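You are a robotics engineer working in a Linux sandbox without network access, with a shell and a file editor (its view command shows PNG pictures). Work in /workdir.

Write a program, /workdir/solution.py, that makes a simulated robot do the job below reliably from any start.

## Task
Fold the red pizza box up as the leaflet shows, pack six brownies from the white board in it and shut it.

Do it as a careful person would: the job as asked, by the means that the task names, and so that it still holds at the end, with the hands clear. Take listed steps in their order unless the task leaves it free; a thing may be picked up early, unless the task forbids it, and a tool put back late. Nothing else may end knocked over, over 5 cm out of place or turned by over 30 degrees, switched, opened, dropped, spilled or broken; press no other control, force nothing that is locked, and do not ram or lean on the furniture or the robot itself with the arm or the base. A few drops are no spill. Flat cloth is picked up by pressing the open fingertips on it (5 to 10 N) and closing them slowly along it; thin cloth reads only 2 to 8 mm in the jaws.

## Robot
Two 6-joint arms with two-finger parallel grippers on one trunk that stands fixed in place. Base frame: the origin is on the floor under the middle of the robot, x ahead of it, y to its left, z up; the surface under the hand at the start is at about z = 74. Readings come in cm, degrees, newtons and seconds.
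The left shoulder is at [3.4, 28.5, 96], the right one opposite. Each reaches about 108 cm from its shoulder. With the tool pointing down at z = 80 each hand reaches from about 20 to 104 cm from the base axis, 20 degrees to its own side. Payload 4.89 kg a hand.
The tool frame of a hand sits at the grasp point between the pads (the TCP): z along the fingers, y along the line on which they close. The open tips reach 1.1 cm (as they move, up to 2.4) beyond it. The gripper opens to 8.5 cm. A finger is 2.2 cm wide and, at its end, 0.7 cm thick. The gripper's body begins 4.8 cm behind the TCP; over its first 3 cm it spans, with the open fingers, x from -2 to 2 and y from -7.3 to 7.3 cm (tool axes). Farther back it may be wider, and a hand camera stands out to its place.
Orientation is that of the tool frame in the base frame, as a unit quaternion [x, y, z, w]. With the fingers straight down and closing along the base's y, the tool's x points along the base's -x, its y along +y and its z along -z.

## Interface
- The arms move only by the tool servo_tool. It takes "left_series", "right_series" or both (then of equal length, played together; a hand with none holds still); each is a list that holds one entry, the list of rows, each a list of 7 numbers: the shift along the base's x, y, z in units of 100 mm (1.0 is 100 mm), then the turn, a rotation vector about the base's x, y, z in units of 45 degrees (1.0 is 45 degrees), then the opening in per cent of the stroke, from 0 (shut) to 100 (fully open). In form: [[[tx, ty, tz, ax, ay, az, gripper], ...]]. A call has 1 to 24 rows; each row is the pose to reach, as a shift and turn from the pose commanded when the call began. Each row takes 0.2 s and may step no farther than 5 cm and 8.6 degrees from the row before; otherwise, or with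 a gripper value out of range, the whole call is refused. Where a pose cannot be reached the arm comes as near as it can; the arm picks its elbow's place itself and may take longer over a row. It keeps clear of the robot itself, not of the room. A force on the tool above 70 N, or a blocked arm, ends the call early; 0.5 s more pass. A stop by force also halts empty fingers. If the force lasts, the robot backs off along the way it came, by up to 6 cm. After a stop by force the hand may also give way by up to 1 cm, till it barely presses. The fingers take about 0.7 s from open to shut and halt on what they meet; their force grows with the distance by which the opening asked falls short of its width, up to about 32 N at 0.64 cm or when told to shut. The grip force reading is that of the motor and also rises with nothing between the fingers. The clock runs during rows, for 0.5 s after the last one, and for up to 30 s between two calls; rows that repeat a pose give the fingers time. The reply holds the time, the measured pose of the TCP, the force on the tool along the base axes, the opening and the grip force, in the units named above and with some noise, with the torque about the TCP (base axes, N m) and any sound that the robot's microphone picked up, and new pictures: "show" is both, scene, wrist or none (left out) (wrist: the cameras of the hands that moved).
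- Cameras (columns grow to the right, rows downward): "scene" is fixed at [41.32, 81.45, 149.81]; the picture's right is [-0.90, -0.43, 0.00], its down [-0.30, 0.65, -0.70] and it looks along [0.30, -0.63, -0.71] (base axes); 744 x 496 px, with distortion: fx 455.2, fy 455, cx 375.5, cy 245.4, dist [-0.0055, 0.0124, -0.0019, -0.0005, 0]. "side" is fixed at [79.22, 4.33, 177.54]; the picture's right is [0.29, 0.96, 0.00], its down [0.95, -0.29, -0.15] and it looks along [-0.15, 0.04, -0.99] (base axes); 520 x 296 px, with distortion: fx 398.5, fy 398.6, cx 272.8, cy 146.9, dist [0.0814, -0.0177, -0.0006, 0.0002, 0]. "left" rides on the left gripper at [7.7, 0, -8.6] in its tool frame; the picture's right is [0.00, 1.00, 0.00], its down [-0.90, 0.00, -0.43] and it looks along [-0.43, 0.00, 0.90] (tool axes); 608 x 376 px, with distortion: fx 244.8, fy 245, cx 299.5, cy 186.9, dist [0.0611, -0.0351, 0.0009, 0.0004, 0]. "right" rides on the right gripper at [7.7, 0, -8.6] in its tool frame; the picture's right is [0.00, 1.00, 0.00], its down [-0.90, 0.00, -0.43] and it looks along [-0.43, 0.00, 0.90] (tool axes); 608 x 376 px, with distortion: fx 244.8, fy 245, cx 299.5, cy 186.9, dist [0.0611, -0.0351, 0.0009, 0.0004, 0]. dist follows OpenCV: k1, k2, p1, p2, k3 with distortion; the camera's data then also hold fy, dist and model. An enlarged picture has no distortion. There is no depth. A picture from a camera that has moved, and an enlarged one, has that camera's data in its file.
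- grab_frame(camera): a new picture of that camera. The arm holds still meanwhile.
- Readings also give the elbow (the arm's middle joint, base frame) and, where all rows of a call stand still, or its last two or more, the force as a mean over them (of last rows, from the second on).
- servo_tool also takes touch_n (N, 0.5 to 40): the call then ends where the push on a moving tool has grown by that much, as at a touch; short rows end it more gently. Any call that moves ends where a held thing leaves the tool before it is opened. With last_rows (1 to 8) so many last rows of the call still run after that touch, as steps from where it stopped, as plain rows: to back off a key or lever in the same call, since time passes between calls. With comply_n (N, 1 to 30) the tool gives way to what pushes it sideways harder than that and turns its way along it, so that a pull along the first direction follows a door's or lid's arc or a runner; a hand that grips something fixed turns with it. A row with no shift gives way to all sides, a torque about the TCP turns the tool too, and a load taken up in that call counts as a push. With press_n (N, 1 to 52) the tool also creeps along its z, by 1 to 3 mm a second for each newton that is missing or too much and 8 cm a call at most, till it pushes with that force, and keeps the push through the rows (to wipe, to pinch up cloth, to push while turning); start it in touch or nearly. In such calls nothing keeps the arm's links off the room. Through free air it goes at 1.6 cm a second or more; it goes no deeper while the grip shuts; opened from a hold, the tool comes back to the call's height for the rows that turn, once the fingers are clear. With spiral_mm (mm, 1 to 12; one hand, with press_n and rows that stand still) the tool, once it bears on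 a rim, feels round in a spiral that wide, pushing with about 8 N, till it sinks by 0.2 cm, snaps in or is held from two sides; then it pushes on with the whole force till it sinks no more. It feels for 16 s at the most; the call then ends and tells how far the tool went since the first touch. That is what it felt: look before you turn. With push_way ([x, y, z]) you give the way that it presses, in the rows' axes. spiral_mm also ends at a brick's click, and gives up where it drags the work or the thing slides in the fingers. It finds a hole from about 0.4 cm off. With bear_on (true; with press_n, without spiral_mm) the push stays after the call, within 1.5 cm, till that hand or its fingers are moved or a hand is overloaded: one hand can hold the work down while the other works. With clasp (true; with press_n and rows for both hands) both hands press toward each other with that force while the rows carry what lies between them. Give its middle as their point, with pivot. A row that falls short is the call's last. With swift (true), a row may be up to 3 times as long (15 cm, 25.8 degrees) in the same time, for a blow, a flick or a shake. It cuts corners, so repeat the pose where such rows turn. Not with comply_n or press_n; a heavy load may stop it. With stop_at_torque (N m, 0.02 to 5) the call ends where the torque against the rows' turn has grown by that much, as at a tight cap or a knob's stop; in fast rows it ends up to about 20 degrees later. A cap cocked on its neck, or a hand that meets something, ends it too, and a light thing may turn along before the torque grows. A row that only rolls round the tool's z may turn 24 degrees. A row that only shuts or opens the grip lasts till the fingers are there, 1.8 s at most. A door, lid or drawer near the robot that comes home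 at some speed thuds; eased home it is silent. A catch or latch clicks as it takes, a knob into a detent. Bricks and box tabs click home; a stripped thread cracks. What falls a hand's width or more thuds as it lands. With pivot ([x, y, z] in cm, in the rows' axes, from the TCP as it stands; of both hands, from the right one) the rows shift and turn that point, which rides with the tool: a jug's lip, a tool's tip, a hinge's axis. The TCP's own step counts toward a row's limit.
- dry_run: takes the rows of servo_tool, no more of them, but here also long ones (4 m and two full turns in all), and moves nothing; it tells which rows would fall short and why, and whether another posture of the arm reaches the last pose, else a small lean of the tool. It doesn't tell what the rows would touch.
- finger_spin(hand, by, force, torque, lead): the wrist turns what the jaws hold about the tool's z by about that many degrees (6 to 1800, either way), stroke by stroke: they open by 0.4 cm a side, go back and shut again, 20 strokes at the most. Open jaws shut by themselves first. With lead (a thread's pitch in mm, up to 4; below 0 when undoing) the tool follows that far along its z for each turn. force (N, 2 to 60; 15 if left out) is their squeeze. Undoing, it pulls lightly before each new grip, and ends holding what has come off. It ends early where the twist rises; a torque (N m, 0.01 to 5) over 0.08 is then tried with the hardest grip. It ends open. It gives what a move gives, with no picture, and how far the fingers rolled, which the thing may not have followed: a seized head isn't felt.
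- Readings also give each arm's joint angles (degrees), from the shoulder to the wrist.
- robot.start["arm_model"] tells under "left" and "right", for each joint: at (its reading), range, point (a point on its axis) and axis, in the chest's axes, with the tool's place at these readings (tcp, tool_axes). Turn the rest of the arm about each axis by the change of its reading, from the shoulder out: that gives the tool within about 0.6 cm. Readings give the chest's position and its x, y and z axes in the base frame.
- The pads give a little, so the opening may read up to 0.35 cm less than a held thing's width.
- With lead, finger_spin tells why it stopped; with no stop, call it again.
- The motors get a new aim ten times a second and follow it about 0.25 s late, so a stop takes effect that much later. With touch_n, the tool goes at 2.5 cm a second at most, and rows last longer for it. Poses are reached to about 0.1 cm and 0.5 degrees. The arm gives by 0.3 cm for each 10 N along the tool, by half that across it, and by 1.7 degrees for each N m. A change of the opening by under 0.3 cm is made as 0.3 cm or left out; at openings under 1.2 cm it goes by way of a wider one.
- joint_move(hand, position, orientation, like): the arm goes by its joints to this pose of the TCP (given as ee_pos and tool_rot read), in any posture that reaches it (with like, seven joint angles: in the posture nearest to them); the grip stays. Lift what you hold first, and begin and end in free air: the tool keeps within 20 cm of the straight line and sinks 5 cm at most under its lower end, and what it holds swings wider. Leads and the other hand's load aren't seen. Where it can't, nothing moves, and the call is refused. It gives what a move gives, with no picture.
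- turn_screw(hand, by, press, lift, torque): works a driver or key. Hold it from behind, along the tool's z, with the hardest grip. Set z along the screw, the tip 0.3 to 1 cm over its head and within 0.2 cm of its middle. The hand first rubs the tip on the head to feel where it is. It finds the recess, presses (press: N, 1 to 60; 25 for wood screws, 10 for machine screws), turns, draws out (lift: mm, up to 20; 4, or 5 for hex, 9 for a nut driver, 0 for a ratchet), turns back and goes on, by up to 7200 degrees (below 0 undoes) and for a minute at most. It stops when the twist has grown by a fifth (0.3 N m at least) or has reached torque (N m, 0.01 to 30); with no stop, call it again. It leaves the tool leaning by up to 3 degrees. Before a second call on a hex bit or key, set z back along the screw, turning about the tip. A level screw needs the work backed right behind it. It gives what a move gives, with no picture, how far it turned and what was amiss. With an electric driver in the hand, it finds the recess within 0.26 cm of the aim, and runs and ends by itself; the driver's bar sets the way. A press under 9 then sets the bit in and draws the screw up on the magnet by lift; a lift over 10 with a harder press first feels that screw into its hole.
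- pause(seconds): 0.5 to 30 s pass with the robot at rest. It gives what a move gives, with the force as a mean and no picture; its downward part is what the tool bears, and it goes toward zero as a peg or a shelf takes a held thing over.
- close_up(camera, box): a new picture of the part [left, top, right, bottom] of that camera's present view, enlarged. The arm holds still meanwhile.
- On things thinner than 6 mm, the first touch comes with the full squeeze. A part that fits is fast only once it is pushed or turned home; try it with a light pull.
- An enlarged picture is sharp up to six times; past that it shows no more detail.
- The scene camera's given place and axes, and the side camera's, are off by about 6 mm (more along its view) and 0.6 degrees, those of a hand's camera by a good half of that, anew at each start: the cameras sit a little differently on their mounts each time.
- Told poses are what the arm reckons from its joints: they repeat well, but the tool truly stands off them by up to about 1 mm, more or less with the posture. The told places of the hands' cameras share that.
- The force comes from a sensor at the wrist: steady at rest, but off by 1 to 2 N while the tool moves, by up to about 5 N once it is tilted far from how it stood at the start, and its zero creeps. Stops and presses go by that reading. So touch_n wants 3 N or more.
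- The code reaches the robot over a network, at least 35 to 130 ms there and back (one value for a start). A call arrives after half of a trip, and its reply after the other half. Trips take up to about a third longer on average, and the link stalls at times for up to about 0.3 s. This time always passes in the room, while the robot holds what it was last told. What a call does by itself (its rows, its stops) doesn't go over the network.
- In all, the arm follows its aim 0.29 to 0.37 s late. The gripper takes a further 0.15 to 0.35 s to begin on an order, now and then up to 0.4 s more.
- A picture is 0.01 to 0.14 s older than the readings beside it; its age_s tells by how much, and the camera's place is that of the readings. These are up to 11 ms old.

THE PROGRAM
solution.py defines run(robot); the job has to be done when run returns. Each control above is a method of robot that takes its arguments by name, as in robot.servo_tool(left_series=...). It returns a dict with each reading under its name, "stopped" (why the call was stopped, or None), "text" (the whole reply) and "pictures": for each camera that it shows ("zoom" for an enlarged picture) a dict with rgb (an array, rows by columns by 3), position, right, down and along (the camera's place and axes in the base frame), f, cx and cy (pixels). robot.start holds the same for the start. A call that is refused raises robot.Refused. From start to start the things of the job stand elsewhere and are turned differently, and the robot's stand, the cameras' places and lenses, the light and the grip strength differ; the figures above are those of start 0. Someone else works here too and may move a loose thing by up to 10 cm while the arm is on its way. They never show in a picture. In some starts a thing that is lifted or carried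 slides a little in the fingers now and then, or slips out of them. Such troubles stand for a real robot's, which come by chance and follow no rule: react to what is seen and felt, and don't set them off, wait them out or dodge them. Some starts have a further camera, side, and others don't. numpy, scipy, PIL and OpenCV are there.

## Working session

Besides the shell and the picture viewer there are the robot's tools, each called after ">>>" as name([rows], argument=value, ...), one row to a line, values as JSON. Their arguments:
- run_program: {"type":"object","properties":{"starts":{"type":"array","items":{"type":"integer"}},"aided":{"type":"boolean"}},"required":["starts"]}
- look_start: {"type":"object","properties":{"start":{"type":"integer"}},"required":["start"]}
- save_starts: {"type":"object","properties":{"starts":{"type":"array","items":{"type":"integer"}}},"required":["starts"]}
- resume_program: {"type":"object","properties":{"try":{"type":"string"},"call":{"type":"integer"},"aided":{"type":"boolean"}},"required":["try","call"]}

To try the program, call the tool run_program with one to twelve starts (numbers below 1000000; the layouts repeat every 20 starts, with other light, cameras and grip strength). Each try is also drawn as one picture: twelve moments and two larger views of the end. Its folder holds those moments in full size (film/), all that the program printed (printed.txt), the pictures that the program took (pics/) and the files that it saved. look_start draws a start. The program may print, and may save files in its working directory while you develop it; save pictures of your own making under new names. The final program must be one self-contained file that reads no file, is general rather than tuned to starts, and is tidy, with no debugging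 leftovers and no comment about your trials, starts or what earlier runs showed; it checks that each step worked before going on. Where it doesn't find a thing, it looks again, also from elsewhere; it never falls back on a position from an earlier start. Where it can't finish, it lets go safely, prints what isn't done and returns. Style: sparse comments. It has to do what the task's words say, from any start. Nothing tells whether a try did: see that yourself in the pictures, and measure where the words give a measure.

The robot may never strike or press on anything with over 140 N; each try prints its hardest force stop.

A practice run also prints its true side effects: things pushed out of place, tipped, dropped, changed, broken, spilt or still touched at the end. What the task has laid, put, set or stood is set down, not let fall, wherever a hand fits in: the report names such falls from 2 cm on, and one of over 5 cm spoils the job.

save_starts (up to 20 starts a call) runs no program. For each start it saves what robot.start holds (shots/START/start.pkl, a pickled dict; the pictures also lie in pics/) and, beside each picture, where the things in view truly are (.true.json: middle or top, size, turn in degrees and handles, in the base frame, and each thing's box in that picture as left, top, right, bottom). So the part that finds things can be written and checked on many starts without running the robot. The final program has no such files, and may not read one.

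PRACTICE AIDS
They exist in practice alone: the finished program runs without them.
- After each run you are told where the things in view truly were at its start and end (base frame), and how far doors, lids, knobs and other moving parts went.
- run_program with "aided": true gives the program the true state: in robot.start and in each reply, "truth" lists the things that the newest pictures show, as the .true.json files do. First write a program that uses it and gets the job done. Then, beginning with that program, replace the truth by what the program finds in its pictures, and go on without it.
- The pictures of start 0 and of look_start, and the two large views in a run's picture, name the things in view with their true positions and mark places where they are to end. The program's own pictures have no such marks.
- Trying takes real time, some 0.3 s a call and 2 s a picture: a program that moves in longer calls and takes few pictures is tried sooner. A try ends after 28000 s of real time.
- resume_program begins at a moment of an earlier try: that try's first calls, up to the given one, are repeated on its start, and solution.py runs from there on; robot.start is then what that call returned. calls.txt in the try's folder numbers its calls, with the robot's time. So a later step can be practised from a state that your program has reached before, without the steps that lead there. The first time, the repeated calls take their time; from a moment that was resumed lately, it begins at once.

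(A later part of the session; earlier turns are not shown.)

>>> run_program(starts=[56,58,54,42,53,40,24,28,29,30,32,37], aided=true)

```text
start 56: the program ran to its end; ended at 637 s after 390 calls; force stops 1, the hardest at 70 N; side effects: none; picture: runs/052_start56/film.png
truly, at the start (base frame, cm): red pizza box middle [48.5, 17.1, 74.1], turned 7.0 degrees; brownie middle [39.7, -11.2, 76.2], turned 80.0 degrees; red pizza box inside top [48.5, 17.3, 74.3], turned 7.0 degrees; brownie middle [38.6, -19.2, 76.2], turned 77.0 degrees; brownie middle [54.4, -21.4, 76.2], turned 78.0 degrees; brownie middle [46.5, -20.3, 76.2], turned 87.0 degrees; brownie middle [47.6, -12.3, 76.2], turned 84.0 degrees; brownie middle [55.5, -13.4, 76.2], turned 85.0 degrees; leaflet middle [75.8, 20.2, 87.3], turned -91.0 degrees; red pizza box right side middle [60.5, 18.7, 74.1], turned to 0.0 degrees (shut 90.0, open 0.0); red pizza box right front ear middle [62.1, 6.1, 74.1], turned to -0.0 degrees (shut 90.0, open 0.0); red pizza box right back ear middle [58.9, 31.1, 74.1], turned to 0.0 degrees (shut 90.0, open 0.0); skinning box left clip middle [57.3, -37.5, 74.6], turned to 0.0 degrees (shut 0.0, open 90.0); red pizza box front wall middle [50.2, 4.7, 74.1], turned to -0.0 degrees (shut 90.0, open 0.0); red pizza box back wall middle [46.9, 29.6, 74.1], turned to -0.0 degrees (shut 90.0, open 0.0); leaflet middle [77.4, -62.0, 87.3], turned -90.0 degrees
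truly, at the end (base frame, cm): red pizza box middle [46.7, 8.9, 74.1], turned -1.0 degrees; brownie middle [52.2, 13.2, 75.5], turned 89.0 degrees; red pizza box inside top [46.7, 9.1, 74.3], turned -1.0 degrees; brownie middle [41.5, 13.4, 75.5], turned 89.0 degrees; brownie middle [47.0, 13.3, 75.5], turned 89.0 degrees; brownie middle [51.9, 6.1, 75.5], turned 88.0 degrees; brownie middle [41.5, 6.4, 75.5], turned 89.0 degrees; brownie middle [46.8, 6.3, 75.5], turned 89.0 degrees; red pizza box lid middle [46.7, 9.4, 78.6], turned to 91.6 degrees (shut 90.0, open 0.0); white board middle [47.1, -16.3, 74.5], turned -98.0 degrees; red pizza box back wall middle [46.9, 19.0, 76.6], turned to 90.5 degrees (shut 90.0, open 0.0); red pizza box left back ear middle [39.9, 18.8, 76.6], turned to 90.5 degrees (shut 90.0, open 0.0); red pizza box left front ear middle [39.7, -0.8, 76.6], turned to 89.6 degrees (shut 90.0, open 0.0); red pizza box wall top middle [46.5, -1.0, 78.9], turned to 92.6 degrees (shut 90.0, open 0.0); red pizza box right back ear middle [53.9, 18.5, 76.6], turned to 91.9 degrees (shut 90.0, open 0.0); red pizza box left lid wing middle [37.4, 9.3, 76.7], turned to 87.8 degrees (shut 90.0, open 0.0)
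truly, parts that move: red pizza box right side turns from 90 (shut) to 0 (open) degrees: 0 at the start, 0 to 131.1 on the way, 89.5 at the end; red pizza box right front ear turns from 90 (shut) to 0 (open) degrees: -0 at the start, -0 to 138.3 on the way, 89.6 at the end; red pizza box right back ear turns from 90 (shut) to 0 (open) degrees: 0 at the start, 0 to 161.1 on the way, 91.9 at the end; skinning box left clip turns from 0 (shut) to 90 (open) degrees: 0 at the start, 0 to 0 on the way, 0 at the end; red pizza box front wall turns from 90 (shut) to 0 (open) degrees: -0 at the start, -0.1 to 91.5 on the way, 89.4 at the end; red pizza box back wall turns from 90 (shut) to 0 (open) degrees: -0 at the start, -0.2 to 90.5 on the way, 90.5 at the end; skinning box back clip turns from 0 (shut) to 90 (open) degrees: 0 at the start, 0 to 0 on the way, 0 at the end; red pizza box left back ear turns from 90 (shut) to 0 (open) degrees: 0 at the start, 0 to 158.8 on the way, 90.5 at the end
near wall: stopped in row 4 (right hand): the force on the tool passed its limit at 70 N (the readings are from after the stop); the commanded pose is now the measured one
brownie: it slipped from the fingers
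The box is folded, packed with six brownies and shut.

start 58: the program ran to its end; ended at 581 s after 356 calls; force stops 0; side effects: none; picture: runs/052_start58/film.png
truly, at the start (base frame, cm): red pizza box middle [48.3, 31.7, 74.1], turned -7.0 degrees; brownie middle [46.2, -1.1, 76.2], turned -178.0 degrees; red pizza box inside top [48.3, 31.9, 74.3], turned -7.0 degrees; brownie middle [47.9, -17.0, 76.2], turned -179.0 degrees; brownie middle [47.1, -9.1, 76.2], turned -169.0 degrees; brownie middle [39.1, -9.9, 76.2], turned -172.0 degrees; brownie middle [38.3, -2.0, 76.2], turned -171.0 degrees; brownie middle [40.0, -17.9, 76.2], turned -176.0 degrees; red pizza box right back ear middle [61.7, 42.8, 74.1], turned to 0.0 degrees (shut 90.0, open 0.0); leaflet middle [74.7, 23.6, 87.3], turned -90.0 degrees; red pizza box right lid wing middle [62.1, 55.2, 74.1], turned to 0.0 degrees (shut 90.0, open 0.0); red pizza box right side middle [60.3, 30.3, 74.1], turned to 0.0 degrees (shut 90.0, open 0.0); yellow t-shirt middle [75.4, 59.7, 77.1], its own corners (two of the hem, then the upper outer ends) [[78.6, 60.8, 74.9], [76.0, 61.5, 74.1], [69.6, 68.3, 74.1], [78.1, 49.7, 74.2]], the middle of its top edge [71.0, 58.0, 74.2], 21% lying open; red pizza box back wall middle [49.7, 44.2, 74.1], turned to -0.0 degrees (shut 90.0, open 0.0); red pizza box lid middle [51.1, 56.2, 74.1], turned to 0.0 degrees (shut 90.0, open 0.0); skinning box left clip middle [57.3, -32.5, 74.6], turned to 0.0 degrees (shut 0.0, open 90.0)
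truly, at the end (base frame, cm): red pizza box middle [47.4, 17.9, 74.1], turned -2.0 degrees; brownie middle [53.0, 21.8, 75.5], turned 178.0 degrees; red pizza box inside top [47.4, 18.1, 74.3], turned -2.0 degrees; brownie middle [42.3, 22.3, 75.5], turned 178.0 degrees; brownie middle [47.7, 22.1, 75.5], turned 178.0 degrees; brownie middle [53.0, 14.9, 75.5], turned 178.0 degrees; brownie middle [42.0, 15.4, 75.5], turned 177.0 degrees; brownie middle [47.4, 15.0, 75.5], turned 177.0 degrees; white board middle [43.1, -9.5, 74.5], turned 6.0 degrees; red pizza box lid middle [47.4, 18.4, 78.6], turned to 91.7 degrees (shut 90.0, open 0.0); red pizza box back wall middle [47.8, 28.0, 76.6], turned to 90.5 degrees (shut 90.0, open 0.0); red pizza box left back ear middle [40.8, 28.0, 76.6], turned to 90.1 degrees (shut 90.0, open 0.0); red pizza box left front ear middle [40.2, 8.3, 76.6], turned to 89.6 degrees (shut 90.0, open 0.0); red pizza box wall top middle [47.0, 8.1, 79.0], turned to 89.4 degrees (shut 90.0, open 0.0); red pizza box left lid wing middle [38.1, 18.5, 76.7], turned to 87.8 degrees (shut 90.0, open 0.0); red pizza box right back ear middle [54.7, 27.4, 76.6], turned to 90.4 degrees (shut 90.0, open 0.0)
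truly, parts that move: red pizza box right back ear turns from 90 (shut) to 0 (open) degrees: 0 at the start, 0 to 158.9 on the way, 90.4 at the end; red pizza box right lid wing turns from 90 (shut) to 0 (open) degrees: 0 at the start, 0 to 110.7 on the way, 87.8 at the end; red pizza box right side turns from 90 (shut) to 0 (open) degrees: 0 at the start, 0 to 131 on the way, 89.1 at the end; red pizza box back wall turns from 90 (shut) to 0 (open) degrees: -0 at the start, -0.3 to 90.5 on the way, 90.5 at the end; red pizza box lid turns from 90 (shut) to 0 (open) degrees: 0 at the start, -0.3 to 91.7 on the way, 91.7 at the end; skinning box left clip turns from 0 (shut) to 90 (open) degrees: 0 at the start, 0 to 0 on the way, 0 at the end; second window handle turns from 0 (shut) to 90 (open) degrees: 0 at the start, 0 to 0 on the way, 0 at the end; skinning box front clip turns from 0 (shut) to 90 (open) degrees: 0 at the start, 0 to 0 on the way, 0 at the end
The box is folded, packed with six brownies and shut.

start 54: the program ran to its end; ended at 583 s after 368 calls; force stops 0; side effects: none; picture: runs/052_start54/film.png
truly, at the start (base frame, cm): red pizza box middle [46.1, 23.0, 74.1], turned 10.0 degrees; brownie middle [42.5, -22.5, 76.2], turned -1.0 degrees; red pizza box inside top [46.1, 23.1, 74.3], turned 10.0 degrees; brownie middle [50.5, -22.1, 76.2], turned 6.0 degrees; brownie middle [41.7, -6.5, 76.2], turned -2.0 degrees; brownie middle [50.1, -14.1, 76.2], turned 5.0 degrees; brownie middle [42.1, -14.5, 76.2], turned 8.0 degrees; brownie middle [49.7, -6.1, 76.2], turned 1.0 degrees; skinning box front clip middle [47.0, -30.1, 74.6], turned to 0.0 degrees (shut 0.0, open 90.0); leaflet middle [74.4, 18.4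, 87.3], turned -90.0 degrees; red pizza box right front ear middle [60.2, 12.5, 74.1], turned to -0.0 degrees (shut 90.0, open 0.0); skinning box left clip middle [57.3, -37.5, 74.6], turned to 0.0 degrees (shut 0.0, open 90.0); red pizza box front wall middle [48.3, 10.6, 74.1], turned to -0.0 degrees (shut 90.0, open 0.0); red pizza box wall top middle [48.8, 7.9, 74.1], turned to -0.0 degrees (shut 90.0, open 0.0); red pizza box inner wall middle [49.3, 5.2, 74.1], turned to 0.0 degrees (shut 90.0, open 0.0); white board middle [46.1, -14.3, 74.5], turned -177.0 degrees
truly, at the end (base frame, cm): red pizza box middle [47.3, 12.7, 74.1], turned -2.0 degrees; brownie middle [52.8, 16.8, 75.5], turned -2.0 degrees; red pizza box inside top [47.3, 12.9, 74.3], turned -2.0 degrees; brownie middle [42.3, 17.2, 75.5], turned -2.0 degrees; brownie middle [47.4, 17.0, 75.5], turned -2.0 degrees; brownie middle [52.8, 9.9, 75.5], turned -2.0 degrees; brownie middle [42.0, 10.3, 75.5], turned -2.0 degrees; brownie middle [47.2, 10.1, 75.5], turned -2.0 degrees; red pizza box lid middle [47.3, 13.2, 78.6], turned to 91.6 degrees (shut 90.0, open 0.0); white board middle [46.1, -14.3, 74.5], turned -177.0 degrees; red pizza box back wall middle [47.7, 22.9, 76.6], turned to 90.5 degrees (shut 90.0, open 0.0); red pizza box left back ear middle [40.7, 22.8, 76.6], turned to 90.1 degrees (shut 90.0, open 0.0); red pizza box left front ear middle [40.2, 3.1, 76.6], turned to 89.6 degrees (shut 90.0, open 0.0); red pizza box wall top middle [46.9, 2.9, 78.9], turned to 92.1 degrees (shut 90.0, open 0.0); red pizza box left lid wing middle [38.0, 13.3, 76.7], turned to 87.8 degrees (shut 90.0, open 0.0); red pizza box right back ear middle [54.6, 22.2, 76.6], turned to 91.7 degrees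 (shut 90.0, open 0.0)
truly, parts that move: skinning box front clip turns from 0 (shut) to 90 (open) degrees: 0 at the start, 0 to 0 on the way, 0 at the end; red pizza box right front ear turns from 90 (shut) to 0 (open) degrees: -0 at the start, -0 to 139.4 on the way, 89.6 at the end; skinning box left clip turns from 0 (shut) to 90 (open) degrees: 0 at the start, 0 to 0 on the way, 0 at the end; red pizza box front wall turns from 90 (shut) to 0 (open) degrees: -0 at the start, -0 to 91.1 on the way, 89.4 at the end; red pizza box wall top turns from 90 (shut) to 0 (open) degrees: -0 at the start, -1.7 to 94.2 on the way, 92.1 at the end; red pizza box inner wall turns from 90 (shut) to 0 (open) degrees: 0 at the start, 0 to 124.4 on the way, 87 at the end; red pizza box back wall turns from 90 (shut) to 0 (open) degrees: -0 at the start, -0.3 to 90.5 on the way, 90.5 at the end; red pizza box left side turns from 90 (shut) to 0 (open) degrees: 0 at the start, 0 to 131.8 on the way, 89.4 at the end
near wing: the edge slipped off the finger
The box is folded, packed with six brownies and shut.

start 42: the program ran to its end; ended at 576 s after 364 calls; force stops 0; side effects: none; picture: runs/052_start42/film.png
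truly, at the start (base frame, cm): red pizza box middle [52.2, 15.8, 74.1], turned 0.0 degrees; brownie middle [44.0, -25.3, 76.2], turned -82.0 degrees; red pizza box inside top [52.2, 16.0, 74.3], turned 0.0 degrees; brownie middle [51.2, -16.6, 76.2], turned -80.0 degrees; brownie middle [43.3, -17.3, 76.2], turned -89.0 degrees; brownie middle [52.0, -24.6, 76.2], turned -83.0 degrees; brownie middle [59.9, -23.9, 76.2], turned -87.0 degrees; brownie middle [59.2, -15.9, 76.2], turned -90.0 degrees; leaflet middle [80.3, 8.1, 87.3], turned -90.0 degrees; skinning box front clip middle [52.0, -40.1, 74.6], turned to 0.0 degrees (shut 0.0, open 90.0); red pizza box right side middle [64.3, 15.8, 74.1], turned to 0.0 degrees (shut 90.0, open 0.0); white board middle [51.6, -20.6, 74.5], turned 95.0 degrees; red pizza box right back ear middle [64.3, 28.4, 74.1], turned to 0.0 degrees (shut 90.0, open 0.0); skinning box lid middle [52.0, -47.5, 75.7], turned -180.0 degrees; red pizza box right front ear middle [64.3, 3.1, 74.1], turned to -0.0 degrees (shut 90.0, open 0.0); skinning box left clip middle [62.3, -47.5, 74.6], turned to 0.0 degrees (shut 0.0, open 90.0)
truly, at the end (base frame, cm): red pizza box middle [48.1, 3.2, 74.1], turned -2.0 degrees; brownie middle [53.9, 7.2, 75.5], turned -93.0 degrees; red pizza box inside top [48.1, 3.4, 74.3], turned -2.0 degrees; brownie middle [43.1, 7.7, 75.5], turned -93.0 degrees; brownie middle [48.3, 7.5, 75.5], turned -93.0 degrees; brownie middle [53.6, 0.3, 75.5], turned -93.0 degrees; brownie middle [42.8, 0.9, 75.5], turned -92.0 degrees; brownie middle [48.1, 0.6, 75.5], turned -93.0 degrees; red pizza box lid middle [48.1, 3.6, 78.6], turned to 91.6 degrees (shut 90.0, open 0.0); red pizza box back wall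 middle [48.6, 13.3, 76.6], turned to 90.5 degrees (shut 90.0, open 0.0); red pizza box left back ear middle [41.6, 13.3, 76.6], turned to 90.7 degrees (shut 90.0, open 0.0); red pizza box left front ear middle [41.0, -6.4, 76.6], turned to 89.6 degrees (shut 90.0, open 0.0); red pizza box wall top middle [47.7, -6.7, 78.9], turned to 92.2 degrees (shut 90.0, open 0.0); red pizza box right back ear middle [55.5, 12.6, 76.6], turned to 91.6 degrees (shut 90.0, open 0.0); white board middle [51.6, -20.6, 74.5], turned 95.0 degrees; red pizza box left lid wing middle [38.9, 3.8, 76.7], turned to 87.8 degrees (shut 90.0, open 0.0)
truly, parts that move: skinning box front clip turns from 0 (shut) to 90 (open) degrees: 0 at the start, 0 to 0 on the way, 0 at the end; red pizza box right side turns from 90 (shut) to 0 (open) degrees: 0 at the start, 0 to 131.9 on the way, 89.4 at the end; red pizza box right back ear turns from 90 (shut) to 0 (open) degrees: 0 at the start, 0 to 161 on the way, 91.6 at the end; red pizza box right front ear turns from 90 (shut) to 0 (open) degrees: -0 at the start, -0 to 135.5 on the way, 89.6 at the end; skinning box left clip turns from 0 (shut) to 90 (open) degrees: 0 at the start, 0 to 0 on the way, 0 at the end; red pizza box back wall turns from 90 (shut) to 0 (open) degrees: -0 at the start, -0.2 to 90.5 on the way, 90.5 at the end; red pizza box left back ear turns from 90 (shut) to 0 (open) degrees: 0 at the start, 0 to 159.2 on the way, 90.7 at the end; red pizza box left side turns from 90 (shut) to 0 (open) degrees: 0 at the start, 0 to 132.3 on the way, 89.4 at the end
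brownie: the brownie is gone
The box is folded, packed with six brownies and shut.

start 53: the program ran to its end; ended at 606 s after 366 calls; force stops 0; side effects: none; picture: runs/052_start53/film.png
truly, at the start (base frame, cm): red pizza box middle [52.8, 15.4, 74.2], turned -17.0 degrees; brownie middle [45.3, -19.2, 76.2], turned 75.0 degrees; red pizza box inside top [52.9, 15.5, 74.3], turned -17.0 degrees; brownie middle [59.2, -30.5, 76.2], turned 73.0 degrees; brownie middle [43.6, -27.0, 76.2], turned 72.0 degrees; brownie middle [51.4, -28.7, 76.2], turned 82.0 degrees; brownie middle [53.1, -20.9, 76.2], turned 79.0 degrees; brownie middle [60.9, -22.7, 76.2], turned 80.0 degrees; skinning box left clip middle [62.3, -47.5, 74.6], turned to 0.0 degrees (shut 0.0, open 90.0); leaflet middle [79.6, 7.1, 87.3], turned -93.0 degrees; skinning box lid middle [52.0, -47.5, 75.7], turned -180.0 degrees; red pizza box right side middle [64.4, 11.9, 74.2], turned to -0.0 degrees (shut 90.0, open 0.0); skinning box back clip middle [52.0, -54.9, 74.6], turned to 0.0 degrees (shut 0.0, open 90.0); red pizza box right back ear middle [67.9, 23.9, 74.2], turned to -0.0 degrees (shut 90.0, open 0.0); red pizza box back wall middle [56.4, 27.4, 74.2], turned to 0.2 degrees (shut 90.0, open 0.0); skinning box front clip middle [52.0, -40.1, 74.6], turned to 0.0 degrees (shut 0.0, open 90.0)
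truly, at the end (base frame, cm): red pizza box middle [47.8, 1.2, 74.1], turned -3.0 degrees; brownie middle [53.6, 5.2, 75.5], turned 87.0 degrees; red pizza box inside top [47.8, 1.4, 74.3], turned -3.0 degrees; brownie middle [42.9, 5.7, 75.5], turned 87.0 degrees; brownie middle [48.1, 5.5, 75.5], turned 87.0 degrees; brownie middle [53.2, -1.7, 75.5], turned 86.0 degrees; brownie middle [42.4, -1.1, 75.5], turned 87.0 degrees; brownie middle [47.8, -1.4, 75.5], turned 87.0 degrees; red pizza box left front ear middle [40.5, -8.3, 76.6], turned to 89.6 degrees (shut 90.0, open 0.0); red pizza box wall top middle [47.3, -8.6, 78.9], turned to 92.4 degrees (shut 90.0, open 0.0); red pizza box lid middle [47.8, 1.7, 78.6], turned to 91.6 degrees (shut 90.0, open 0.0); red pizza box back wall middle [48.3, 11.3, 76.6], turned to 90.5 degrees (shut 90.0, open 0.0); red pizza box left back ear middle [41.4, 11.4, 76.6], turned to 90.4 degrees (shut 90.0, open 0.0); red pizza box front wall middle [47.3, -9.0, 76.6], turned to 89.4 degrees (shut 90.0, open 0.0); red pizza box inner wall middle [47.3, -8.2, 76.6], turned to 86.8 degrees (shut 90.0, open 0.0); red pizza box lid flap middle [47.3, -7.5, 76.3], turned to 100.0 degrees (shut 90.0, open 0.0)
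truly, parts that move: skinning box left clip turns from 0 (shut) to 90 (open) degrees: 0 at the start, 0 to 0 on the way, 0 at the end; red pizza box right side turns from 90 (shut) to 0 (open) degrees: -0 at the start, -0 to 130 on the way, 89.4 at the end; skinning box back clip turns from 0 (shut) to 90 (open) degrees: 0 at the start, 0 to 0 on the way, 0 at the end; red pizza box right back ear turns from 90 (shut) to 0 (open) degrees: -0 at the start, -0 to 160.8 on the way, 91.6 at the end; red pizza box back wall turns from 90 (shut) to 0 (open) degrees: 0.2 at the start, -0.3 to 90.5 on the way, 90.5 at the end; skinning box front clip turns from 0 (shut) to 90 (open) degrees: 0 at the start, 0 to 0 on the way, 0 at the end; red pizza box left back ear turns from 90 (shut) to 0 (open) degrees: 0 at the start, 0 to 158.3 on the way, 90.4 at the end; red pizza box left side turns from 90 (shut) to 0 (open) degrees: 0 at the start, 0 to 131.7 on the way, 89.4 at the end
The box is folded, packed with six brownies and shut.

start 40: the program ran to its end; ended at 601 s after 373 calls; force stops 0; side effects: none; picture: runs/052_start40/film.png
truly, at the start (base frame, cm): red pizza box middle [67.1, 21.3, 74.1], turned -17.0 degrees; brownie middle [74.1, -17.9, 76.2], turned 95.0 degrees; red pizza box inside top [67.2, 21.5, 74.3], turned -17.0 degrees; brownie middle [66.2, -19.2, 76.2], turned 105.0 degrees; brownie middle [72.7, -10.0, 76.2], turned 103.0 degrees; brownie middle [58.3, -20.6, 76.2], turned 94.0 degrees; brownie middle [64.8, -11.4, 76.2], turned 102.0 degrees; brownie middle [56.9, -12.7, 76.2], turned 97.0 degrees; white board middle [65.5, -15.3, 74.5], turned -80.0 degrees; skinning box front clip middle [67.0, -35.1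, 74.6], turned to 0.0 degrees (shut 0.0, open 90.0); red pizza box back wall middle [70.8, 33.4, 74.2], turned to 0.3 degrees (shut 90.0, open 0.0); red pizza box left back ear middle [59.3, 36.8, 74.1], turned to 0.0 degrees (shut 90.0, open 0.0); skinning box lid middle [67.0, -42.5, 75.7], turned -180.0 degrees; skinning box right clip middle [56.7, -42.5, 74.6], turned to 0.0 degrees (shut 0.0, open 90.0); red pizza box left side middle [55.6, 24.9, 74.1], turned to 0.0 degrees (shut 90.0, open 0.0); red pizza box right back ear middle [82.3, 29.8, 74.1], turned to -0.0 degrees (shut 90.0, open 0.0)
truly, at the end (base frame, cm): red pizza box middle [62.8, 9.9, 74.1], turned -2.0 degrees; brownie middle [68.4, 14.0, 75.5], turned 88.0 degrees; red pizza box inside top [62.8, 10.1, 74.3], turned -2.0 degrees; brownie middle [57.6, 14.5, 75.5], turned 88.0 degrees; brownie middle [63.1, 14.4, 75.5], turned 87.0 degrees; brownie middle [68.2, 7.2, 75.5], turned 88.0 degrees; brownie middle [57.5, 7.6, 75.5], turned 87.0 degrees; brownie middle [62.7, 7.4, 75.5], turned 88.0 degrees; red pizza box lid middle [62.8, 10.4, 78.6], turned to 91.6 degrees (shut 90.0, open 0.0); red pizza box back wall middle [63.1, 20.1, 76.6], turned to 90.5 degrees (shut 90.0, open 0.0); red pizza box left back ear middle [56.2, 20.0, 76.6], turned to 90.6 degrees (shut 90.0, open 0.0); red pizza box left front ear middle [55.6, 0.4, 76.6], turned to 89.6 degrees (shut 90.0, open 0.0); red pizza box wall top middle [62.4, 0.1, 78.9], turned to 92.5 degrees (shut 90.0, open 0.0); white board middle [65.5, -15.3, 74.5], turned -81.0 degrees; red pizza box right back ear middle [70.1, 19.5, 76.6], turned to 90.4 degrees (shut 90.0, open 0.0); red pizza box left lid wing middle [53.5, 10.5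, 76.7], turned to 87.8 degrees (shut 90.0, open 0.0)
truly, parts that move: skinning box front clip turns from 0 (shut) to 90 (open) degrees: 0 at the start, 0 to 0 on the way, 0 at the end; red pizza box back wall turns from 90 (shut) to 0 (open) degrees: 0.3 at the start, -0.4 to 90.5 on the way, 90.5 at the end; red pizza box left back ear turns from 90 (shut) to 0 (open) degrees: 0 at the start, 0 to 159.5 on the way, 90.6 at the end; skinning box right clip turns from 0 (shut) to 90 (open) degrees: 0 at the start, 0 to 0 on the way, 0 at the end; red pizza box left side turns from 90 (shut) to 0 (open) degrees: 0 at the start, 0 to 132.9 on the way, 89.4 at the end; red pizza box right back ear turns from 90 (shut) to 0 (open) degrees: -0 at the start, -0 to 158.9 on the way, 90.4 at the end; red pizza box right side turns from 90 (shut) to 0 (open) degrees: -0 at the start, -0 to 131 on the way, 89.4 at the end; red pizza box lid turns from 90 (shut) to 0 (open) degrees: 0.3 at the start, -0.4 to 91.6 on the way, 91.6 at the end
The box is folded, packed with six brownies and shut.

start 24: the program ran to its end; ended at 619 s after 371 calls; force stops 1, the hardest at 70 N; side effects: none; picture: runs/052_start24/film.png
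truly, at the start (base frame, cm): red pizza box middle [68.6, 15.7, 74.1], turned 7.0 degrees; brownie middle [71.5, -24.5, 76.2], turned 86.0 degrees; red pizza box inside top [68.5, 15.9, 74.3], turned 7.0 degrees; brownie middle [64.7, -15.4, 76.2], turned 79.0 degrees; brownie middle [63.5, -23.3, 76.2], turned 76.0 degrees; brownie middle [80.5, -17.8, 76.2], turned 84.0 degrees; brownie middle [72.6, -16.6, 76.2], turned 83.0 degrees; brownie middle [79.4, -25.7, 76.2], turned 77.0 degrees; red pizza box back wall middle [66.9, 28.2, 74.1], turned to -0.0 degrees (shut 90.0, open 0.0); red pizza box right side middle [80.5, 17.3, 74.1], turned to 0.0 degrees (shut 90.0, open 0.0); red pizza box left side middle [56.6, 14.2, 74.1], turned to 0.0 degrees (shut 90.0, open 0.0); red pizza box right back ear middle [78.9, 29.7, 74.1], turned to 0.0 degrees (shut 90.0, open 0.0); red pizza box left back ear middle [55.0, 26.6, 74.1], turned to 0.0 degrees (shut 90.0, open 0.0); red pizza box front wall middle [70.2, 3.3, 74.1], turned to -0.0 degrees (shut 90.0, open 0.0); leaflet middle [95.1, 14.8, 87.3], turned -88.0 degrees; red pizza box wall top middle [70.5, 0.5, 74.1], turned to -0.0 degrees (shut 90.0, open 0.0)
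truly, at the end (base frame, cm): red pizza box middle [64.1, 4.4, 74.1], turned -1.0 degrees; brownie middle [69.7, 8.6, 75.5], turned 89.0 degrees; red pizza box inside top [64.1, 4.6, 74.3], turned -1.0 degrees; brownie middle [59.1, 8.7, 75.5], turned 89.0 degrees; brownie middle [64.2, 8.6, 75.5], turned 89.0 degrees; brownie middle [69.7, 1.5, 75.5], turned 89.0 degrees; brownie middle [59.0, 1.8, 75.5], turned 89.0 degrees; brownie middle [64.2, 1.7, 75.5], turned 89.0 degrees; red pizza box lid middle [64.1, 4.9, 78.6], turned to 91.6 degrees (shut 90.0, open 0.0); red pizza box back wall middle [64.3, 14.5, 76.6], turned to 90.5 degrees (shut 90.0, open 0.0); red pizza box left back ear middle [57.3, 14.3, 76.6], turned to 90.1 degrees (shut 90.0, open 0.0); red pizza box left front ear middle [57.2, -5.4, 76.6], turned to 89.6 degrees (shut 90.0, open 0.0); red pizza box wall top middle [64.0, -5.5, 78.9], turned to 92.4 degrees (shut 90.0, open 0.0); red pizza box right back ear middle [71.2, 14.1, 76.6], turned to 91.4 degrees (shut 90.0, open 0.0); red pizza box left lid wing middle [54.9, 4.7, 76.7], turned to 87.8 degrees (shut 90.0, open 0.0); red pizza box left side middle [54.5, 4.5, 76.6], turned to 89.4 degrees (shut 90.0, open 0.0)
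truly, parts that move: red pizza box back wall turns from 90 (shut) to 0 (open) degrees: -0 at the start, -0.4 to 90.5 on the way, 90.5 at the end; red pizza box right side turns from 90 (shut) to 0 (open) degrees: 0 at the start, 0 to 130.3 on the way, 89.4 at the end; red pizza box left side turns from 90 (shut) to 0 (open) degrees: 0 at the start, 0 to 133.7 on the way, 89.4 at the end; red pizza box right back ear turns from 90 (shut) to 0 (open) degrees: 0 at the start, 0 to 160.6 on the way, 91.4 at the end; red pizza box left back ear turns from 90 (shut) to 0 (open) degrees: 0 at the start, 0 to 157.9 on the way, 90.1 at the end; red pizza box front wall turns from 90 (shut) to 0 (open) degrees: -0 at the start, -0.1 to 90.9 on the way, 89.4 at the end; red pizza box wall top turns from 90 (shut) to 0 (open) degrees: -0 at the start, -1.9 to 94.5 on the way, 92.4 at the end; skinning box right clip turns from 0 (shut) to 90 (open) degrees: 0 at the start, 0 to 0 on the way, 0 at the end
near wall: stopped in row 11 (right hand): the force on the tool passed its limit at 70 N (the readings are from after the stop); the commanded pose is now the measured one
The box is folded, packed with six brownies and shut.

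start 28: the program ran to its end; ended at 600 s after 376 calls; force stops 0; side effects: none; picture: runs/052_start28/film.png
truly, at the start (base frame, cm): red pizza box middle [53.1, 24.5, 74.1], turned 7.0 degrees; brownie middle [45.6, -5.9, 76.2], turned 78.0 degrees; red pizza box inside top [53.1, 24.7, 74.3], turned 7.0 degrees; brownie middle [60.0, -16.6, 76.2], turned 76.0 degrees; brownie middle [52.1, -15.2, 76.2], turned 85.0 degrees; brownie middle [44.2, -13.8, 76.2], turned 75.0 degrees; brownie middle [61.4, -8.8, 76.2], turned 83.0 degrees; brownie middle [53.5, -7.3, 76.2], turned 82.0 degrees; leaflet middle [79.5, 18.9, 87.3], turned -93.0 degrees; skinning box left clip middle [62.3, -37.5, 74.6], turned to 0.0 degrees (shut 0.0, open 90.0); tea towel middle [80.5, -22.1, 76.0], its own corners [[81.9, -36.7, 74.1], [86.7, -23.0, 74.1], [75.2, -10.9, 74.1], [75.5, -21.1, 76.4]], 21% lying open; red pizza box right side middle [65.1, 26.1, 74.1], turned to 0.0 degrees (shut 90.0, open 0.0); red pizza box right front ear middle [66.7, 13.4, 74.1], turned to -0.0 degrees (shut 90.0, open 0.0); skinning box front clip middle [52.0, -30.1, 74.6], turned to 0.0 degrees (shut 0.0, open 90.0); skinning box lid middle [52.0, -37.5, 75.7], turned -180.0 degrees; red pizza box front wall middle [54.7, 12.1, 74.1], turned to -0.0 degrees (shut 90.0, open 0.0)
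truly, at the end (base frame, cm): red pizza box middle [48.2, 14.3, 74.1], turned -2.0 degrees; brownie middle [53.9, 18.3, 75.5], turned 88.0 degrees; red pizza box inside top [48.2, 14.5, 74.3], turned -2.0 degrees; brownie middle [43.1, 18.5, 75.5], turned -2.0 degrees; brownie middle [48.4, 18.4, 75.5], turned 88.0 degrees; brownie middle [53.6, 11.4, 75.5], turned 88.0 degrees; brownie middle [42.9, 11.7, 75.5], turned 88.0 degrees; brownie middle [48.2, 11.5, 75.5], turned 88.0 degrees; red pizza box lid middle [48.2, 14.8, 78.6], turned to 91.6 degrees (shut 90.0, open 0.0); red pizza box back wall middle [48.5, 24.5, 76.6], turned to 90.5 degrees (shut 90.0, open 0.0); red pizza box left back ear middle [41.5, 24.3, 76.6], turned to 91.6 degrees (shut 90.0, open 0.0); red pizza box left front ear middle [41.2, 4.7, 76.6], turned to 89.6 degrees (shut 90.0, open 0.0); red pizza box wall top middle [47.9, 4.5, 78.9], turned to 92.5 degrees (shut 90.0, open 0.0); red pizza box left lid wing middle [39.0, 14.8, 76.7], turned to 87.8 degrees (shut 90.0, open 0.0); red pizza box front wall middle [47.9, 4.2, 76.6], turned to 89.4 degrees (shut 90.0, open 0.0); white board middle [52.8, -11.3, 74.5], turned -100.0 degrees
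truly, parts that move: skinning box left clip turns from 0 (shut) to 90 (open) degrees: 0 at the start, 0 to 0 on the way, 0 at the end; red pizza box right side turns from 90 (shut) to 0 (open) degrees: 0 at the start, 0 to 131.4 on the way, 89.4 at the end; red pizza box right front ear turns from 90 (shut) to 0 (open) degrees: -0 at the start, -0 to 136.7 on the way, 89.6 at the end; skinning box front clip turns from 0 (shut) to 90 (open) degrees: 0 at the start, 0 to 0 on the way, 0 at the end; red pizza box front wall turns from 90 (shut) to 0 (open) degrees: -0 at the start, -0 to 90.7 on the way, 89.4 at the end; red pizza box wall top turns from 90 (shut) to 0 (open) degrees: -0 at the start, -0.9 to 94.5 on the way, 92.5 at the end; red pizza box inner wall turns from 90 (shut) to 0 (open) degrees: 0 at the start, 0 to 124.1 on the way, 86.7 at the end; red pizza box left side turns from 90 (shut) to 0 (open) degrees: 0 at the start, 0 to 131.7 on the way, 89.5 at the end
brownie: the brownie is gone
The box is folded, packed with six brownies and shut.

start 29: the program ran to its end; ended at 605 s after 384 calls; force stops 2, the hardest at 70 N; side effects: none; picture: runs/052_start29/film.png
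truly, at the start (base frame, cm): red pizza box middle [50.7, 15.6, 74.1], turned -11.0 degrees; brownie middle [56.4, -17.0, 76.2], turned 83.0 degrees; red pizza box inside top [50.8, 15.8, 74.3], turned -11.0 degrees; brownie middle [64.3, -18.3, 76.2], turned 84.0 degrees; brownie middle [47.2, -23.5, 76.2], turned 76.0 degrees; brownie middle [48.6, -15.7, 76.2], turned 79.0 degrees; brownie middle [63.0, -26.2, 76.2], turned 77.0 degrees; brownie middle [55.1, -24.9, 76.2], turned 86.0 degrees; skinning box front clip middle [52.0, -35.1, 74.6], turned to 0.0 degrees (shut 0.0, open 90.0); skinning box lid middle [52.0, -42.5, 75.7], turned -180.0 degrees; white board middle [55.8, -20.9, 74.5], turned -99.0 degrees; red pizza box right side middle [62.6, 13.3, 74.1], turned to 0.0 degrees (shut 90.0, open 0.0); red pizza box back wall middle [53.1, 28.0, 74.1], turned to -0.0 degrees (shut 90.0, open 0.0); skinning box right clip middle [41.7, -42.5, 74.6], turned to 0.0 degrees (shut 0.0, open 90.0); red pizza box front wall middle [48.3, 3.3, 74.1], turned to -0.0 degrees (shut 90.0, open 0.0); skinning box left clip middle [62.3, -42.5, 74.6], turned to 0.0 degrees (shut 0.0, open 90.0)
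truly, at the end (base frame, cm): red pizza box middle [48.1, 4.5, 74.1], turned -4.0 degrees; brownie middle [53.8, 8.4, 75.5], turned 86.0 degrees; red pizza box inside top [48.1, 4.7, 74.3], turned -4.0 degrees; brownie middle [43.3, 9.0, 75.5], turned 86.0 degrees; brownie middle [48.5, 8.7, 75.5], turned 86.0 degrees; brownie middle [53.5, 1.3, 75.5], turned 86.0 degrees; brownie middle [42.8, 2.1, 75.5], turned 86.0 degrees; brownie middle [48.1, 1.8, 75.5], turned 86.0 degrees; red pizza box lid middle [48.1, 5.0, 78.6], turned to 91.6 degrees (shut 90.0, open 0.0); red pizza box back wall middle [48.7, 14.6, 76.6], turned to 90.5 degrees (shut 90.0, open 0.0); red pizza box left back ear middle [41.7, 14.7, 76.6], turned to 91.1 degrees (shut 90.0, open 0.0); red pizza box left front ear middle [40.7, -4.9, 76.6], turned to 89.6 degrees (shut 90.0, open 0.0); red pizza box wall top middle [47.4, -5.3, 78.9], turned to 92.5 degrees (shut 90.0, open 0.0); red pizza box left lid wing middle [38.8, 5.3, 76.7], turned to 87.8 degrees (shut 90.0, open 0.0); red pizza box front wall middle [47.4, -5.6, 76.6], turned to 89.4 degrees (shut 90.0, open 0.0); red pizza box left side middle [38.4, 5.1, 76.6], turned to 89.5 degrees (shut 90.0, open 0.0)
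truly, parts that move: skinning box front clip turns from 0 (shut) to 90 (open) degrees: 0 at the start, 0 to 0 on the way, 0 at the end; red pizza box right side turns from 90 (shut) to 0 (open) degrees: 0 at the start, 0 to 131.4 on the way, 89.4 at the end; red pizza box back wall turns from 90 (shut) to 0 (open) degrees: -0 at the start, -0.3 to 90.5 on the way, 90.5 at the end; skinning box right clip turns from 0 (shut) to 90 (open) degrees: 0 at the start, 0 to 0 on the way, 0 at the end; red pizza box front wall turns from 90 (shut) to 0 (open) degrees: -0 at the start, -0 to 90.7 on the way, 89.4 at the end; skinning box left clip turns from 0 (shut) to 90 (open) degrees: 0 at the start, 0 to 0 on the way, 0 at the end; red pizza box left back ear turns from 90 (shut) to 0 (open) degrees: 0 at the start, 0 to 160.5 on the way, 91.1 at the end; red pizza box left side turns from 90 (shut) to 0 (open) degrees: 0 at the start, 0 to 132.5 on the way, 89.5 at the end
near wall: stopped in row 10 (right hand): the force on the tool passed its limit at 70 N (the readings are from after the stop); the commanded pose is now the measured one
far wall: stopped in row 7 (right hand): the force on the tool passed its limit at 70 N (the readings are from after the stop); the commanded pose is now the measured one
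The box is folded, packed with six brownies and shut.

start 30: the program ran to its end; ended at 610 s after 361 calls; force stops 0; side effects: none; picture: runs/052_start30/film.png
truly, at the start (base frame, cm): red pizza box middle [58.5, 24.1, 74.1], turned -9.0 degrees; brownie middle [67.9, -17.6, 76.2], turned 85.0 degrees; red pizza box inside top [58.5, 24.3, 74.3], turned -9.0 degrees; brownie middle [59.9, -17.4, 76.2], turned 94.0 degrees; brownie middle [60.1, -9.4, 76.2], turned 91.0 degrees; brownie middle [52.1, -9.3, 76.2], turned 87.0 degrees; brownie middle [51.9, -17.3, 76.2], turned 84.0 degrees; brownie middle [68.1, -9.6, 76.2], turned 92.0 degrees; red pizza box left side middle [46.6, 25.9, 74.1], turned to 0.0 degrees (shut 90.0, open 0.0); skinning box front clip middle [57.0, -30.1, 74.6], turned to 0.0 degrees (shut 0.0, open 90.0); white board middle [60.0, -13.4, 74.5], turned -91.0 degrees; red pizza box front wall middle [56.6, 11.7, 74.1], turned to -0.0 degrees (shut 90.0, open 0.0); red pizza box left front ear middle [44.7, 13.3, 74.1], turned to -0.0 degrees (shut 90.0, open 0.0); red pizza box wall top middle [56.2, 9.0, 74.1], turned to 0.0 degrees (shut 90.0, open 0.0); red pizza box inner wall middle [55.8, 6.3, 74.1], turned to 0.0 degrees (shut 90.0, open 0.0); skinning box lid middle [57.0, -37.5, 75.7], turned -180.0 degrees
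truly, at the end (base frame, cm): red pizza box middle [53.1, 9.8, 74.1], turned -1.0 degrees; brownie middle [58.6, 14.0, 75.5], turned 89.0 degrees; red pizza box inside top [53.1, 10.0, 74.3], turned -1.0 degrees; brownie middle [47.8, 14.1, 75.5], turned 89.0 degrees; brownie middle [53.1, 14.1, 75.5], turned 89.0 degrees; brownie middle [58.6, 7.1, 75.5], turned 89.0 degrees; brownie middle [47.9, 7.2, 75.5], turned 90.0 degrees; brownie middle [53.1, 7.1, 75.5], turned 89.0 degrees; red pizza box lid middle [53.1, 10.3, 78.6], turned to 91.6 degrees (shut 90.0, open 0.0); red pizza box back wall middle [53.2, 20.0, 76.6], turned to 90.5 degrees (shut 90.0, open 0.0); red pizza box left back ear middle [46.2, 19.7, 76.6], turned to 90.4 degrees (shut 90.0, open 0.0); red pizza box left front ear middle [46.3, 0.0, 76.6], turned to 89.6 degrees (shut 90.0, open 0.0); red pizza box wall top middle [53.0, 0.0, 78.9], turned to 92.6 degrees (shut 90.0, open 0.0); red pizza box right back ear middle [60.1, 19.5, 76.6], turned to 91.8 degrees (shut 90.0, open 0.0); red pizza box left lid wing middle [43.8, 10.1, 76.7], turned to 87.8 degrees (shut 90.0, open 0.0); red pizza box left side middle [43.4, 9.9, 76.6], turned to 89.5 degrees (shut 90.0, open 0.0)
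truly, parts that move: red pizza box left side turns from 90 (shut) to 0 (open) degrees: 0 at the start, 0 to 132.7 on the way, 89.5 at the end; skinning box front clip turns from 0 (shut) to 90 (open) degrees: 0 at the start, 0 to 0 on the way, 0 at the end; red pizza box front wall turns from 90 (shut) to 0 (open) degrees: -0 at the start, -0.1 to 92.6 on the way, 89.4 at the end; red pizza box left front ear turns from 90 (shut) to 0 (open) degrees: -0 at the start, -0 to 138.4 on the way, 89.6 at the end; red pizza box wall top turns from 90 (shut) to 0 (open) degrees: 0 at the start, -0.9 to 94.6 on the way, 92.6 at the end; red pizza box inner wall turns from 90 (shut) to 0 (open) degrees: 0 at the start, 0 to 124.2 on the way, 86.5 at the end; red pizza box left back ear turns from 90 (shut) to 0 (open) degrees: 0 at the start, 0 to 158.3 on the way, 90.4 at the end; red pizza box back wall turns from 90 (shut) to 0 (open) degrees: -0 at the start, -0.3 to 90.5 on the way, 90.5 at the end
The box is folded, packed with six brownies and shut.

start 32: the program ran to its end; ended at 626 s after 390 calls; force stops 0; side effects: none; picture: runs/052_start32/film.png
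truly, at the start (base frame, cm): red pizza box middle [58.8, 14.0, 74.1], turned -11.0 degrees; brownie middle [56.1, -23.3, 76.2], turned 79.0 degrees; red pizza box inside top [58.8, 14.1, 74.3], turned -11.0 degrees; brownie middle [64.8, -16.1, 76.2], turned 86.0 degrees; brownie middle [64.0, -24.0, 76.2], turned 89.0 degrees; brownie middle [56.9, -15.3, 76.2], turned 82.0 degrees; brownie middle [72.0, -24.8, 76.2], turned 80.0 degrees; brownie middle [72.8, -16.9, 76.2], turned 87.0 degrees; skinning box front clip middle [62.0, -35.1, 74.6], turned to 0.0 degrees (shut 0.0, open 90.0); skinning box lid middle [62.0, -42.5, 75.7], turned -180.0 degrees; skinning box right clip middle [51.7, -42.5, 74.6], turned to 0.0 degrees (shut 0.0, open 90.0); red pizza box left side middle [46.9, 16.2, 74.1], turned to 0.0 degrees (shut 90.0, open 0.0); skinning box back clip middle [62.0, -49.9, 74.6], turned to 0.0 degrees (shut 0.0, open 90.0); red pizza box front wall middle [56.5, 1.6, 74.1], turned to -0.0 degrees (shut 90.0, open 0.0); skinning box left clip middle [72.3, -42.5, 74.6], turned to 0.0 degrees (shut 0.0, open 90.0); red pizza box left front ear middle [44.6, 3.7, 74.1], turned to -0.0 degrees (shut 90.0, open 0.0)
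truly, at the end (base frame, cm): red pizza box middle [58.7, 4.0, 74.1], turned -2.0 degrees; brownie middle [64.3, 8.0, 75.5], turned 88.0 degrees; red pizza box inside top [58.7, 4.2, 74.3], turned -2.0 degrees; brownie middle [53.4, 8.4, 75.5], turned 88.0 degrees; brownie middle [58.9, 8.3, 75.5], turned 88.0 degrees; brownie middle [64.2, 1.2, 75.5], turned 88.0 degrees; brownie middle [53.4, 1.5, 75.5], turned 88.0 degrees; brownie middle [58.7, 1.3, 75.5], turned 88.0 degrees; red pizza box lid middle [58.7, 4.5, 78.6], turned to 91.6 degrees (shut 90.0, open 0.0); red pizza box back wall middle [59.0, 14.2, 76.6], turned to 90.5 degrees (shut 90.0, open 0.0); red pizza box left back ear middle [52.0, 14.0, 76.6], turned to 90.1 degrees (shut 90.0, open 0.0); red pizza box left front ear middle [51.7, -5.6, 76.6], turned to 89.6 degrees (shut 90.0, open 0.0); red pizza box wall top middle [58.4, -5.8, 78.9], turned to 92.4 degrees (shut 90.0, open 0.0); red pizza box left lid wing middle [49.4, 4.5, 76.7], turned to 87.8 degrees (shut 90.0, open 0.0); red pizza box left side middle [49.0, 4.3, 76.6], turned to 89.4 degrees (shut 90.0, open 0.0); red pizza box front wall middle [58.4, -6.1, 76.6], turned to 89.4 degrees (shut 90.0, open 0.0)
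truly, parts that move: skinning box front clip turns from 0 (shut) to 90 (open) degrees: 0 at the start, 0 to 0 on the way, 0 at the end; skinning box right clip turns from 0 (shut) to 90 (open) degrees: 0 at the start, 0 to 0 on the way, 0 at the end; red pizza box left side turns from 90 (shut) to 0 (open) degrees: 0 at the start, 0 to 132.3 on the way, 89.4 at the end; skinning box back clip turns from 0 (shut) to 90 (open) degrees: 0 at the start, 0 to 0 on the way, 0 at the end; red pizza box front wall turns from 90 (shut) to 0 (open) degrees: -0 at the start, -0 to 91.5 on the way, 89.4 at the end; skinning box left clip turns from 0 (shut) to 90 (open) degrees: 0 at the start, 0 to 0 on the way, 0 at the end; red pizza box left front ear turns from 90 (shut) to 0 (open) degrees: -0 at the start, -0.4 to 137.2 on the way, 89.6 at the end; red pizza box wall top turns from 90 (shut) to 0 (open) degrees: -0 at the start, -0.5 to 94.7 on the way, 92.4 at the end
brownie: it slipped from the fingers
brownie: it slipped from the fingers
The box is folded, packed with six brownies and shut.

start 37: the program ran to its end; ended at 637 s after 375 calls; force stops 1, the hardest at 70 N; side effects: none; picture: runs/052_start37/film.png
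truly, at the start (base frame, cm): red pizza box middle [56.9, 21.5, 74.1], turned -10.0 degrees; brownie middle [54.7, -13.7, 76.2], turned 4.0 degrees; red pizza box inside top [57.0, 21.7, 74.3], turned -10.0 degrees; brownie middle [46.4, -6.1, 76.2], turned -3.0 degrees; brownie middle [55.0, -21.7, 76.2], turned 5.0 degrees; brownie middle [47.0, -22.0, 76.2], turned -2.0 degrees; brownie middle [46.7, -14.0, 76.2], turned 7.0 degrees; brownie middle [54.4, -5.7, 76.2], turned 0.0 degrees; skinning box front clip middle [57.0, -30.1, 74.6], turned to 0.0 degrees (shut 0.0, open 90.0); skinning box left clip middle [67.3, -37.5, 74.6], turned to 0.0 degrees (shut 0.0, open 90.0); skinning box lid middle [57.0, -37.5, 75.7], turned -180.0 degrees; red pizza box front wall middle [54.8, 9.1, 74.1], turned to -0.0 degrees (shut 90.0, open 0.0); red pizza box wall top middle [54.3, 6.4, 74.1], turned to -0.0 degrees (shut 90.0, open 0.0); skinning box back clip middle [57.0, -44.8, 74.6], turned to 0.0 degrees (shut 0.0, open 90.0); red pizza box inner wall middle [53.9, 3.7, 74.1], turned to 0.0 degrees (shut 90.0, open 0.0); red pizza box left front ear middle [42.9, 11.0, 74.1], turned to -0.0 degrees (shut 90.0, open 0.0)
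truly, at the end (base frame, cm): red pizza box middle [52.8, 13.2, 74.1], turned -2.0 degrees; brownie middle [58.3, 17.5, 75.5], turned -1.0 degrees; red pizza box inside top [52.8, 13.4, 74.3], turned -2.0 degrees; brownie middle [47.5, 17.8, 75.5], turned -2.0 degrees; brownie middle [53.0, 17.6, 75.5], turned 0.0 degrees; brownie middle [58.1, 10.5, 75.5], turned -2.0 degrees; brownie middle [47.3, 10.8, 75.5], turned -1.0 degrees; brownie middle [52.8, 10.7, 75.5], turned -1.0 degrees; white board middle [50.7, -13.9, 74.5], turned -178.0 degrees; red pizza box lid middle [52.8, 13.7, 78.6], turned to 91.6 degrees (shut 90.0, open 0.0); red pizza box back wall middle [53.1, 23.3, 76.6], turned to 90.5 degrees (shut 90.0, open 0.0); red pizza box left back ear middle [46.1, 23.1, 76.6], turned to 92.1 degrees (shut 90.0, open 0.0); red pizza box left front ear middle [45.8, 3.5, 76.6], turned to 89.6 degrees (shut 90.0, open 0.0); red pizza box wall top middle [52.5, 3.3, 78.9], turned to 92.4 degrees (shut 90.0, open 0.0); red pizza box right back ear middle [60.0, 22.8, 76.6], turned to 91.4 degrees (shut 90.0, open 0.0); red pizza box left lid wing middle [43.5, 13.7, 76.7], turned to 87.8 degrees (shut 90.0, open 0.0)
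truly, parts that move: skinning box front clip turns from 0 (shut) to 90 (open) degrees: 0 at the start, 0 to 0 on the way, 0 at the end; skinning box left clip turns from 0 (shut) to 90 (open) degrees: 0 at the start, 0 to 0 on the way, 0 at the end; red pizza box front wall turns from 90 (shut) to 0 (open) degrees: -0 at the start, -0.1 to 91.2 on the way, 89.4 at the end; red pizza box wall top turns from 90 (shut) to 0 (open) degrees: -0 at the start, -0 to 94.3 on the way, 92.4 at the end; skinning box back clip turns from 0 (shut) to 90 (open) degrees: 0 at the start, 0 to 0 on the way, 0 at the end; red pizza box inner wall turns from 90 (shut) to 0 (open) degrees: 0 at the start, 0 to 123.5 on the way, 86.8 at the end; red pizza box left front ear turns from 90 (shut) to 0 (open) degrees: -0 at the start, -0.3 to 138.9 on the way, 89.6 at the end; red pizza box right front ear turns from 90 (shut) to 0 (open) degrees: -0 at the start, -0 to 138.2 on the way, 89.6 at the end
near wall: stopped in row 9 (right hand): the force on the tool passed its limit at 70 N (the readings are from after the stop); the commanded pose is now the measured one
inner: the edge slipped off the finger
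The box is folded, packed with six brownies and shut.
```

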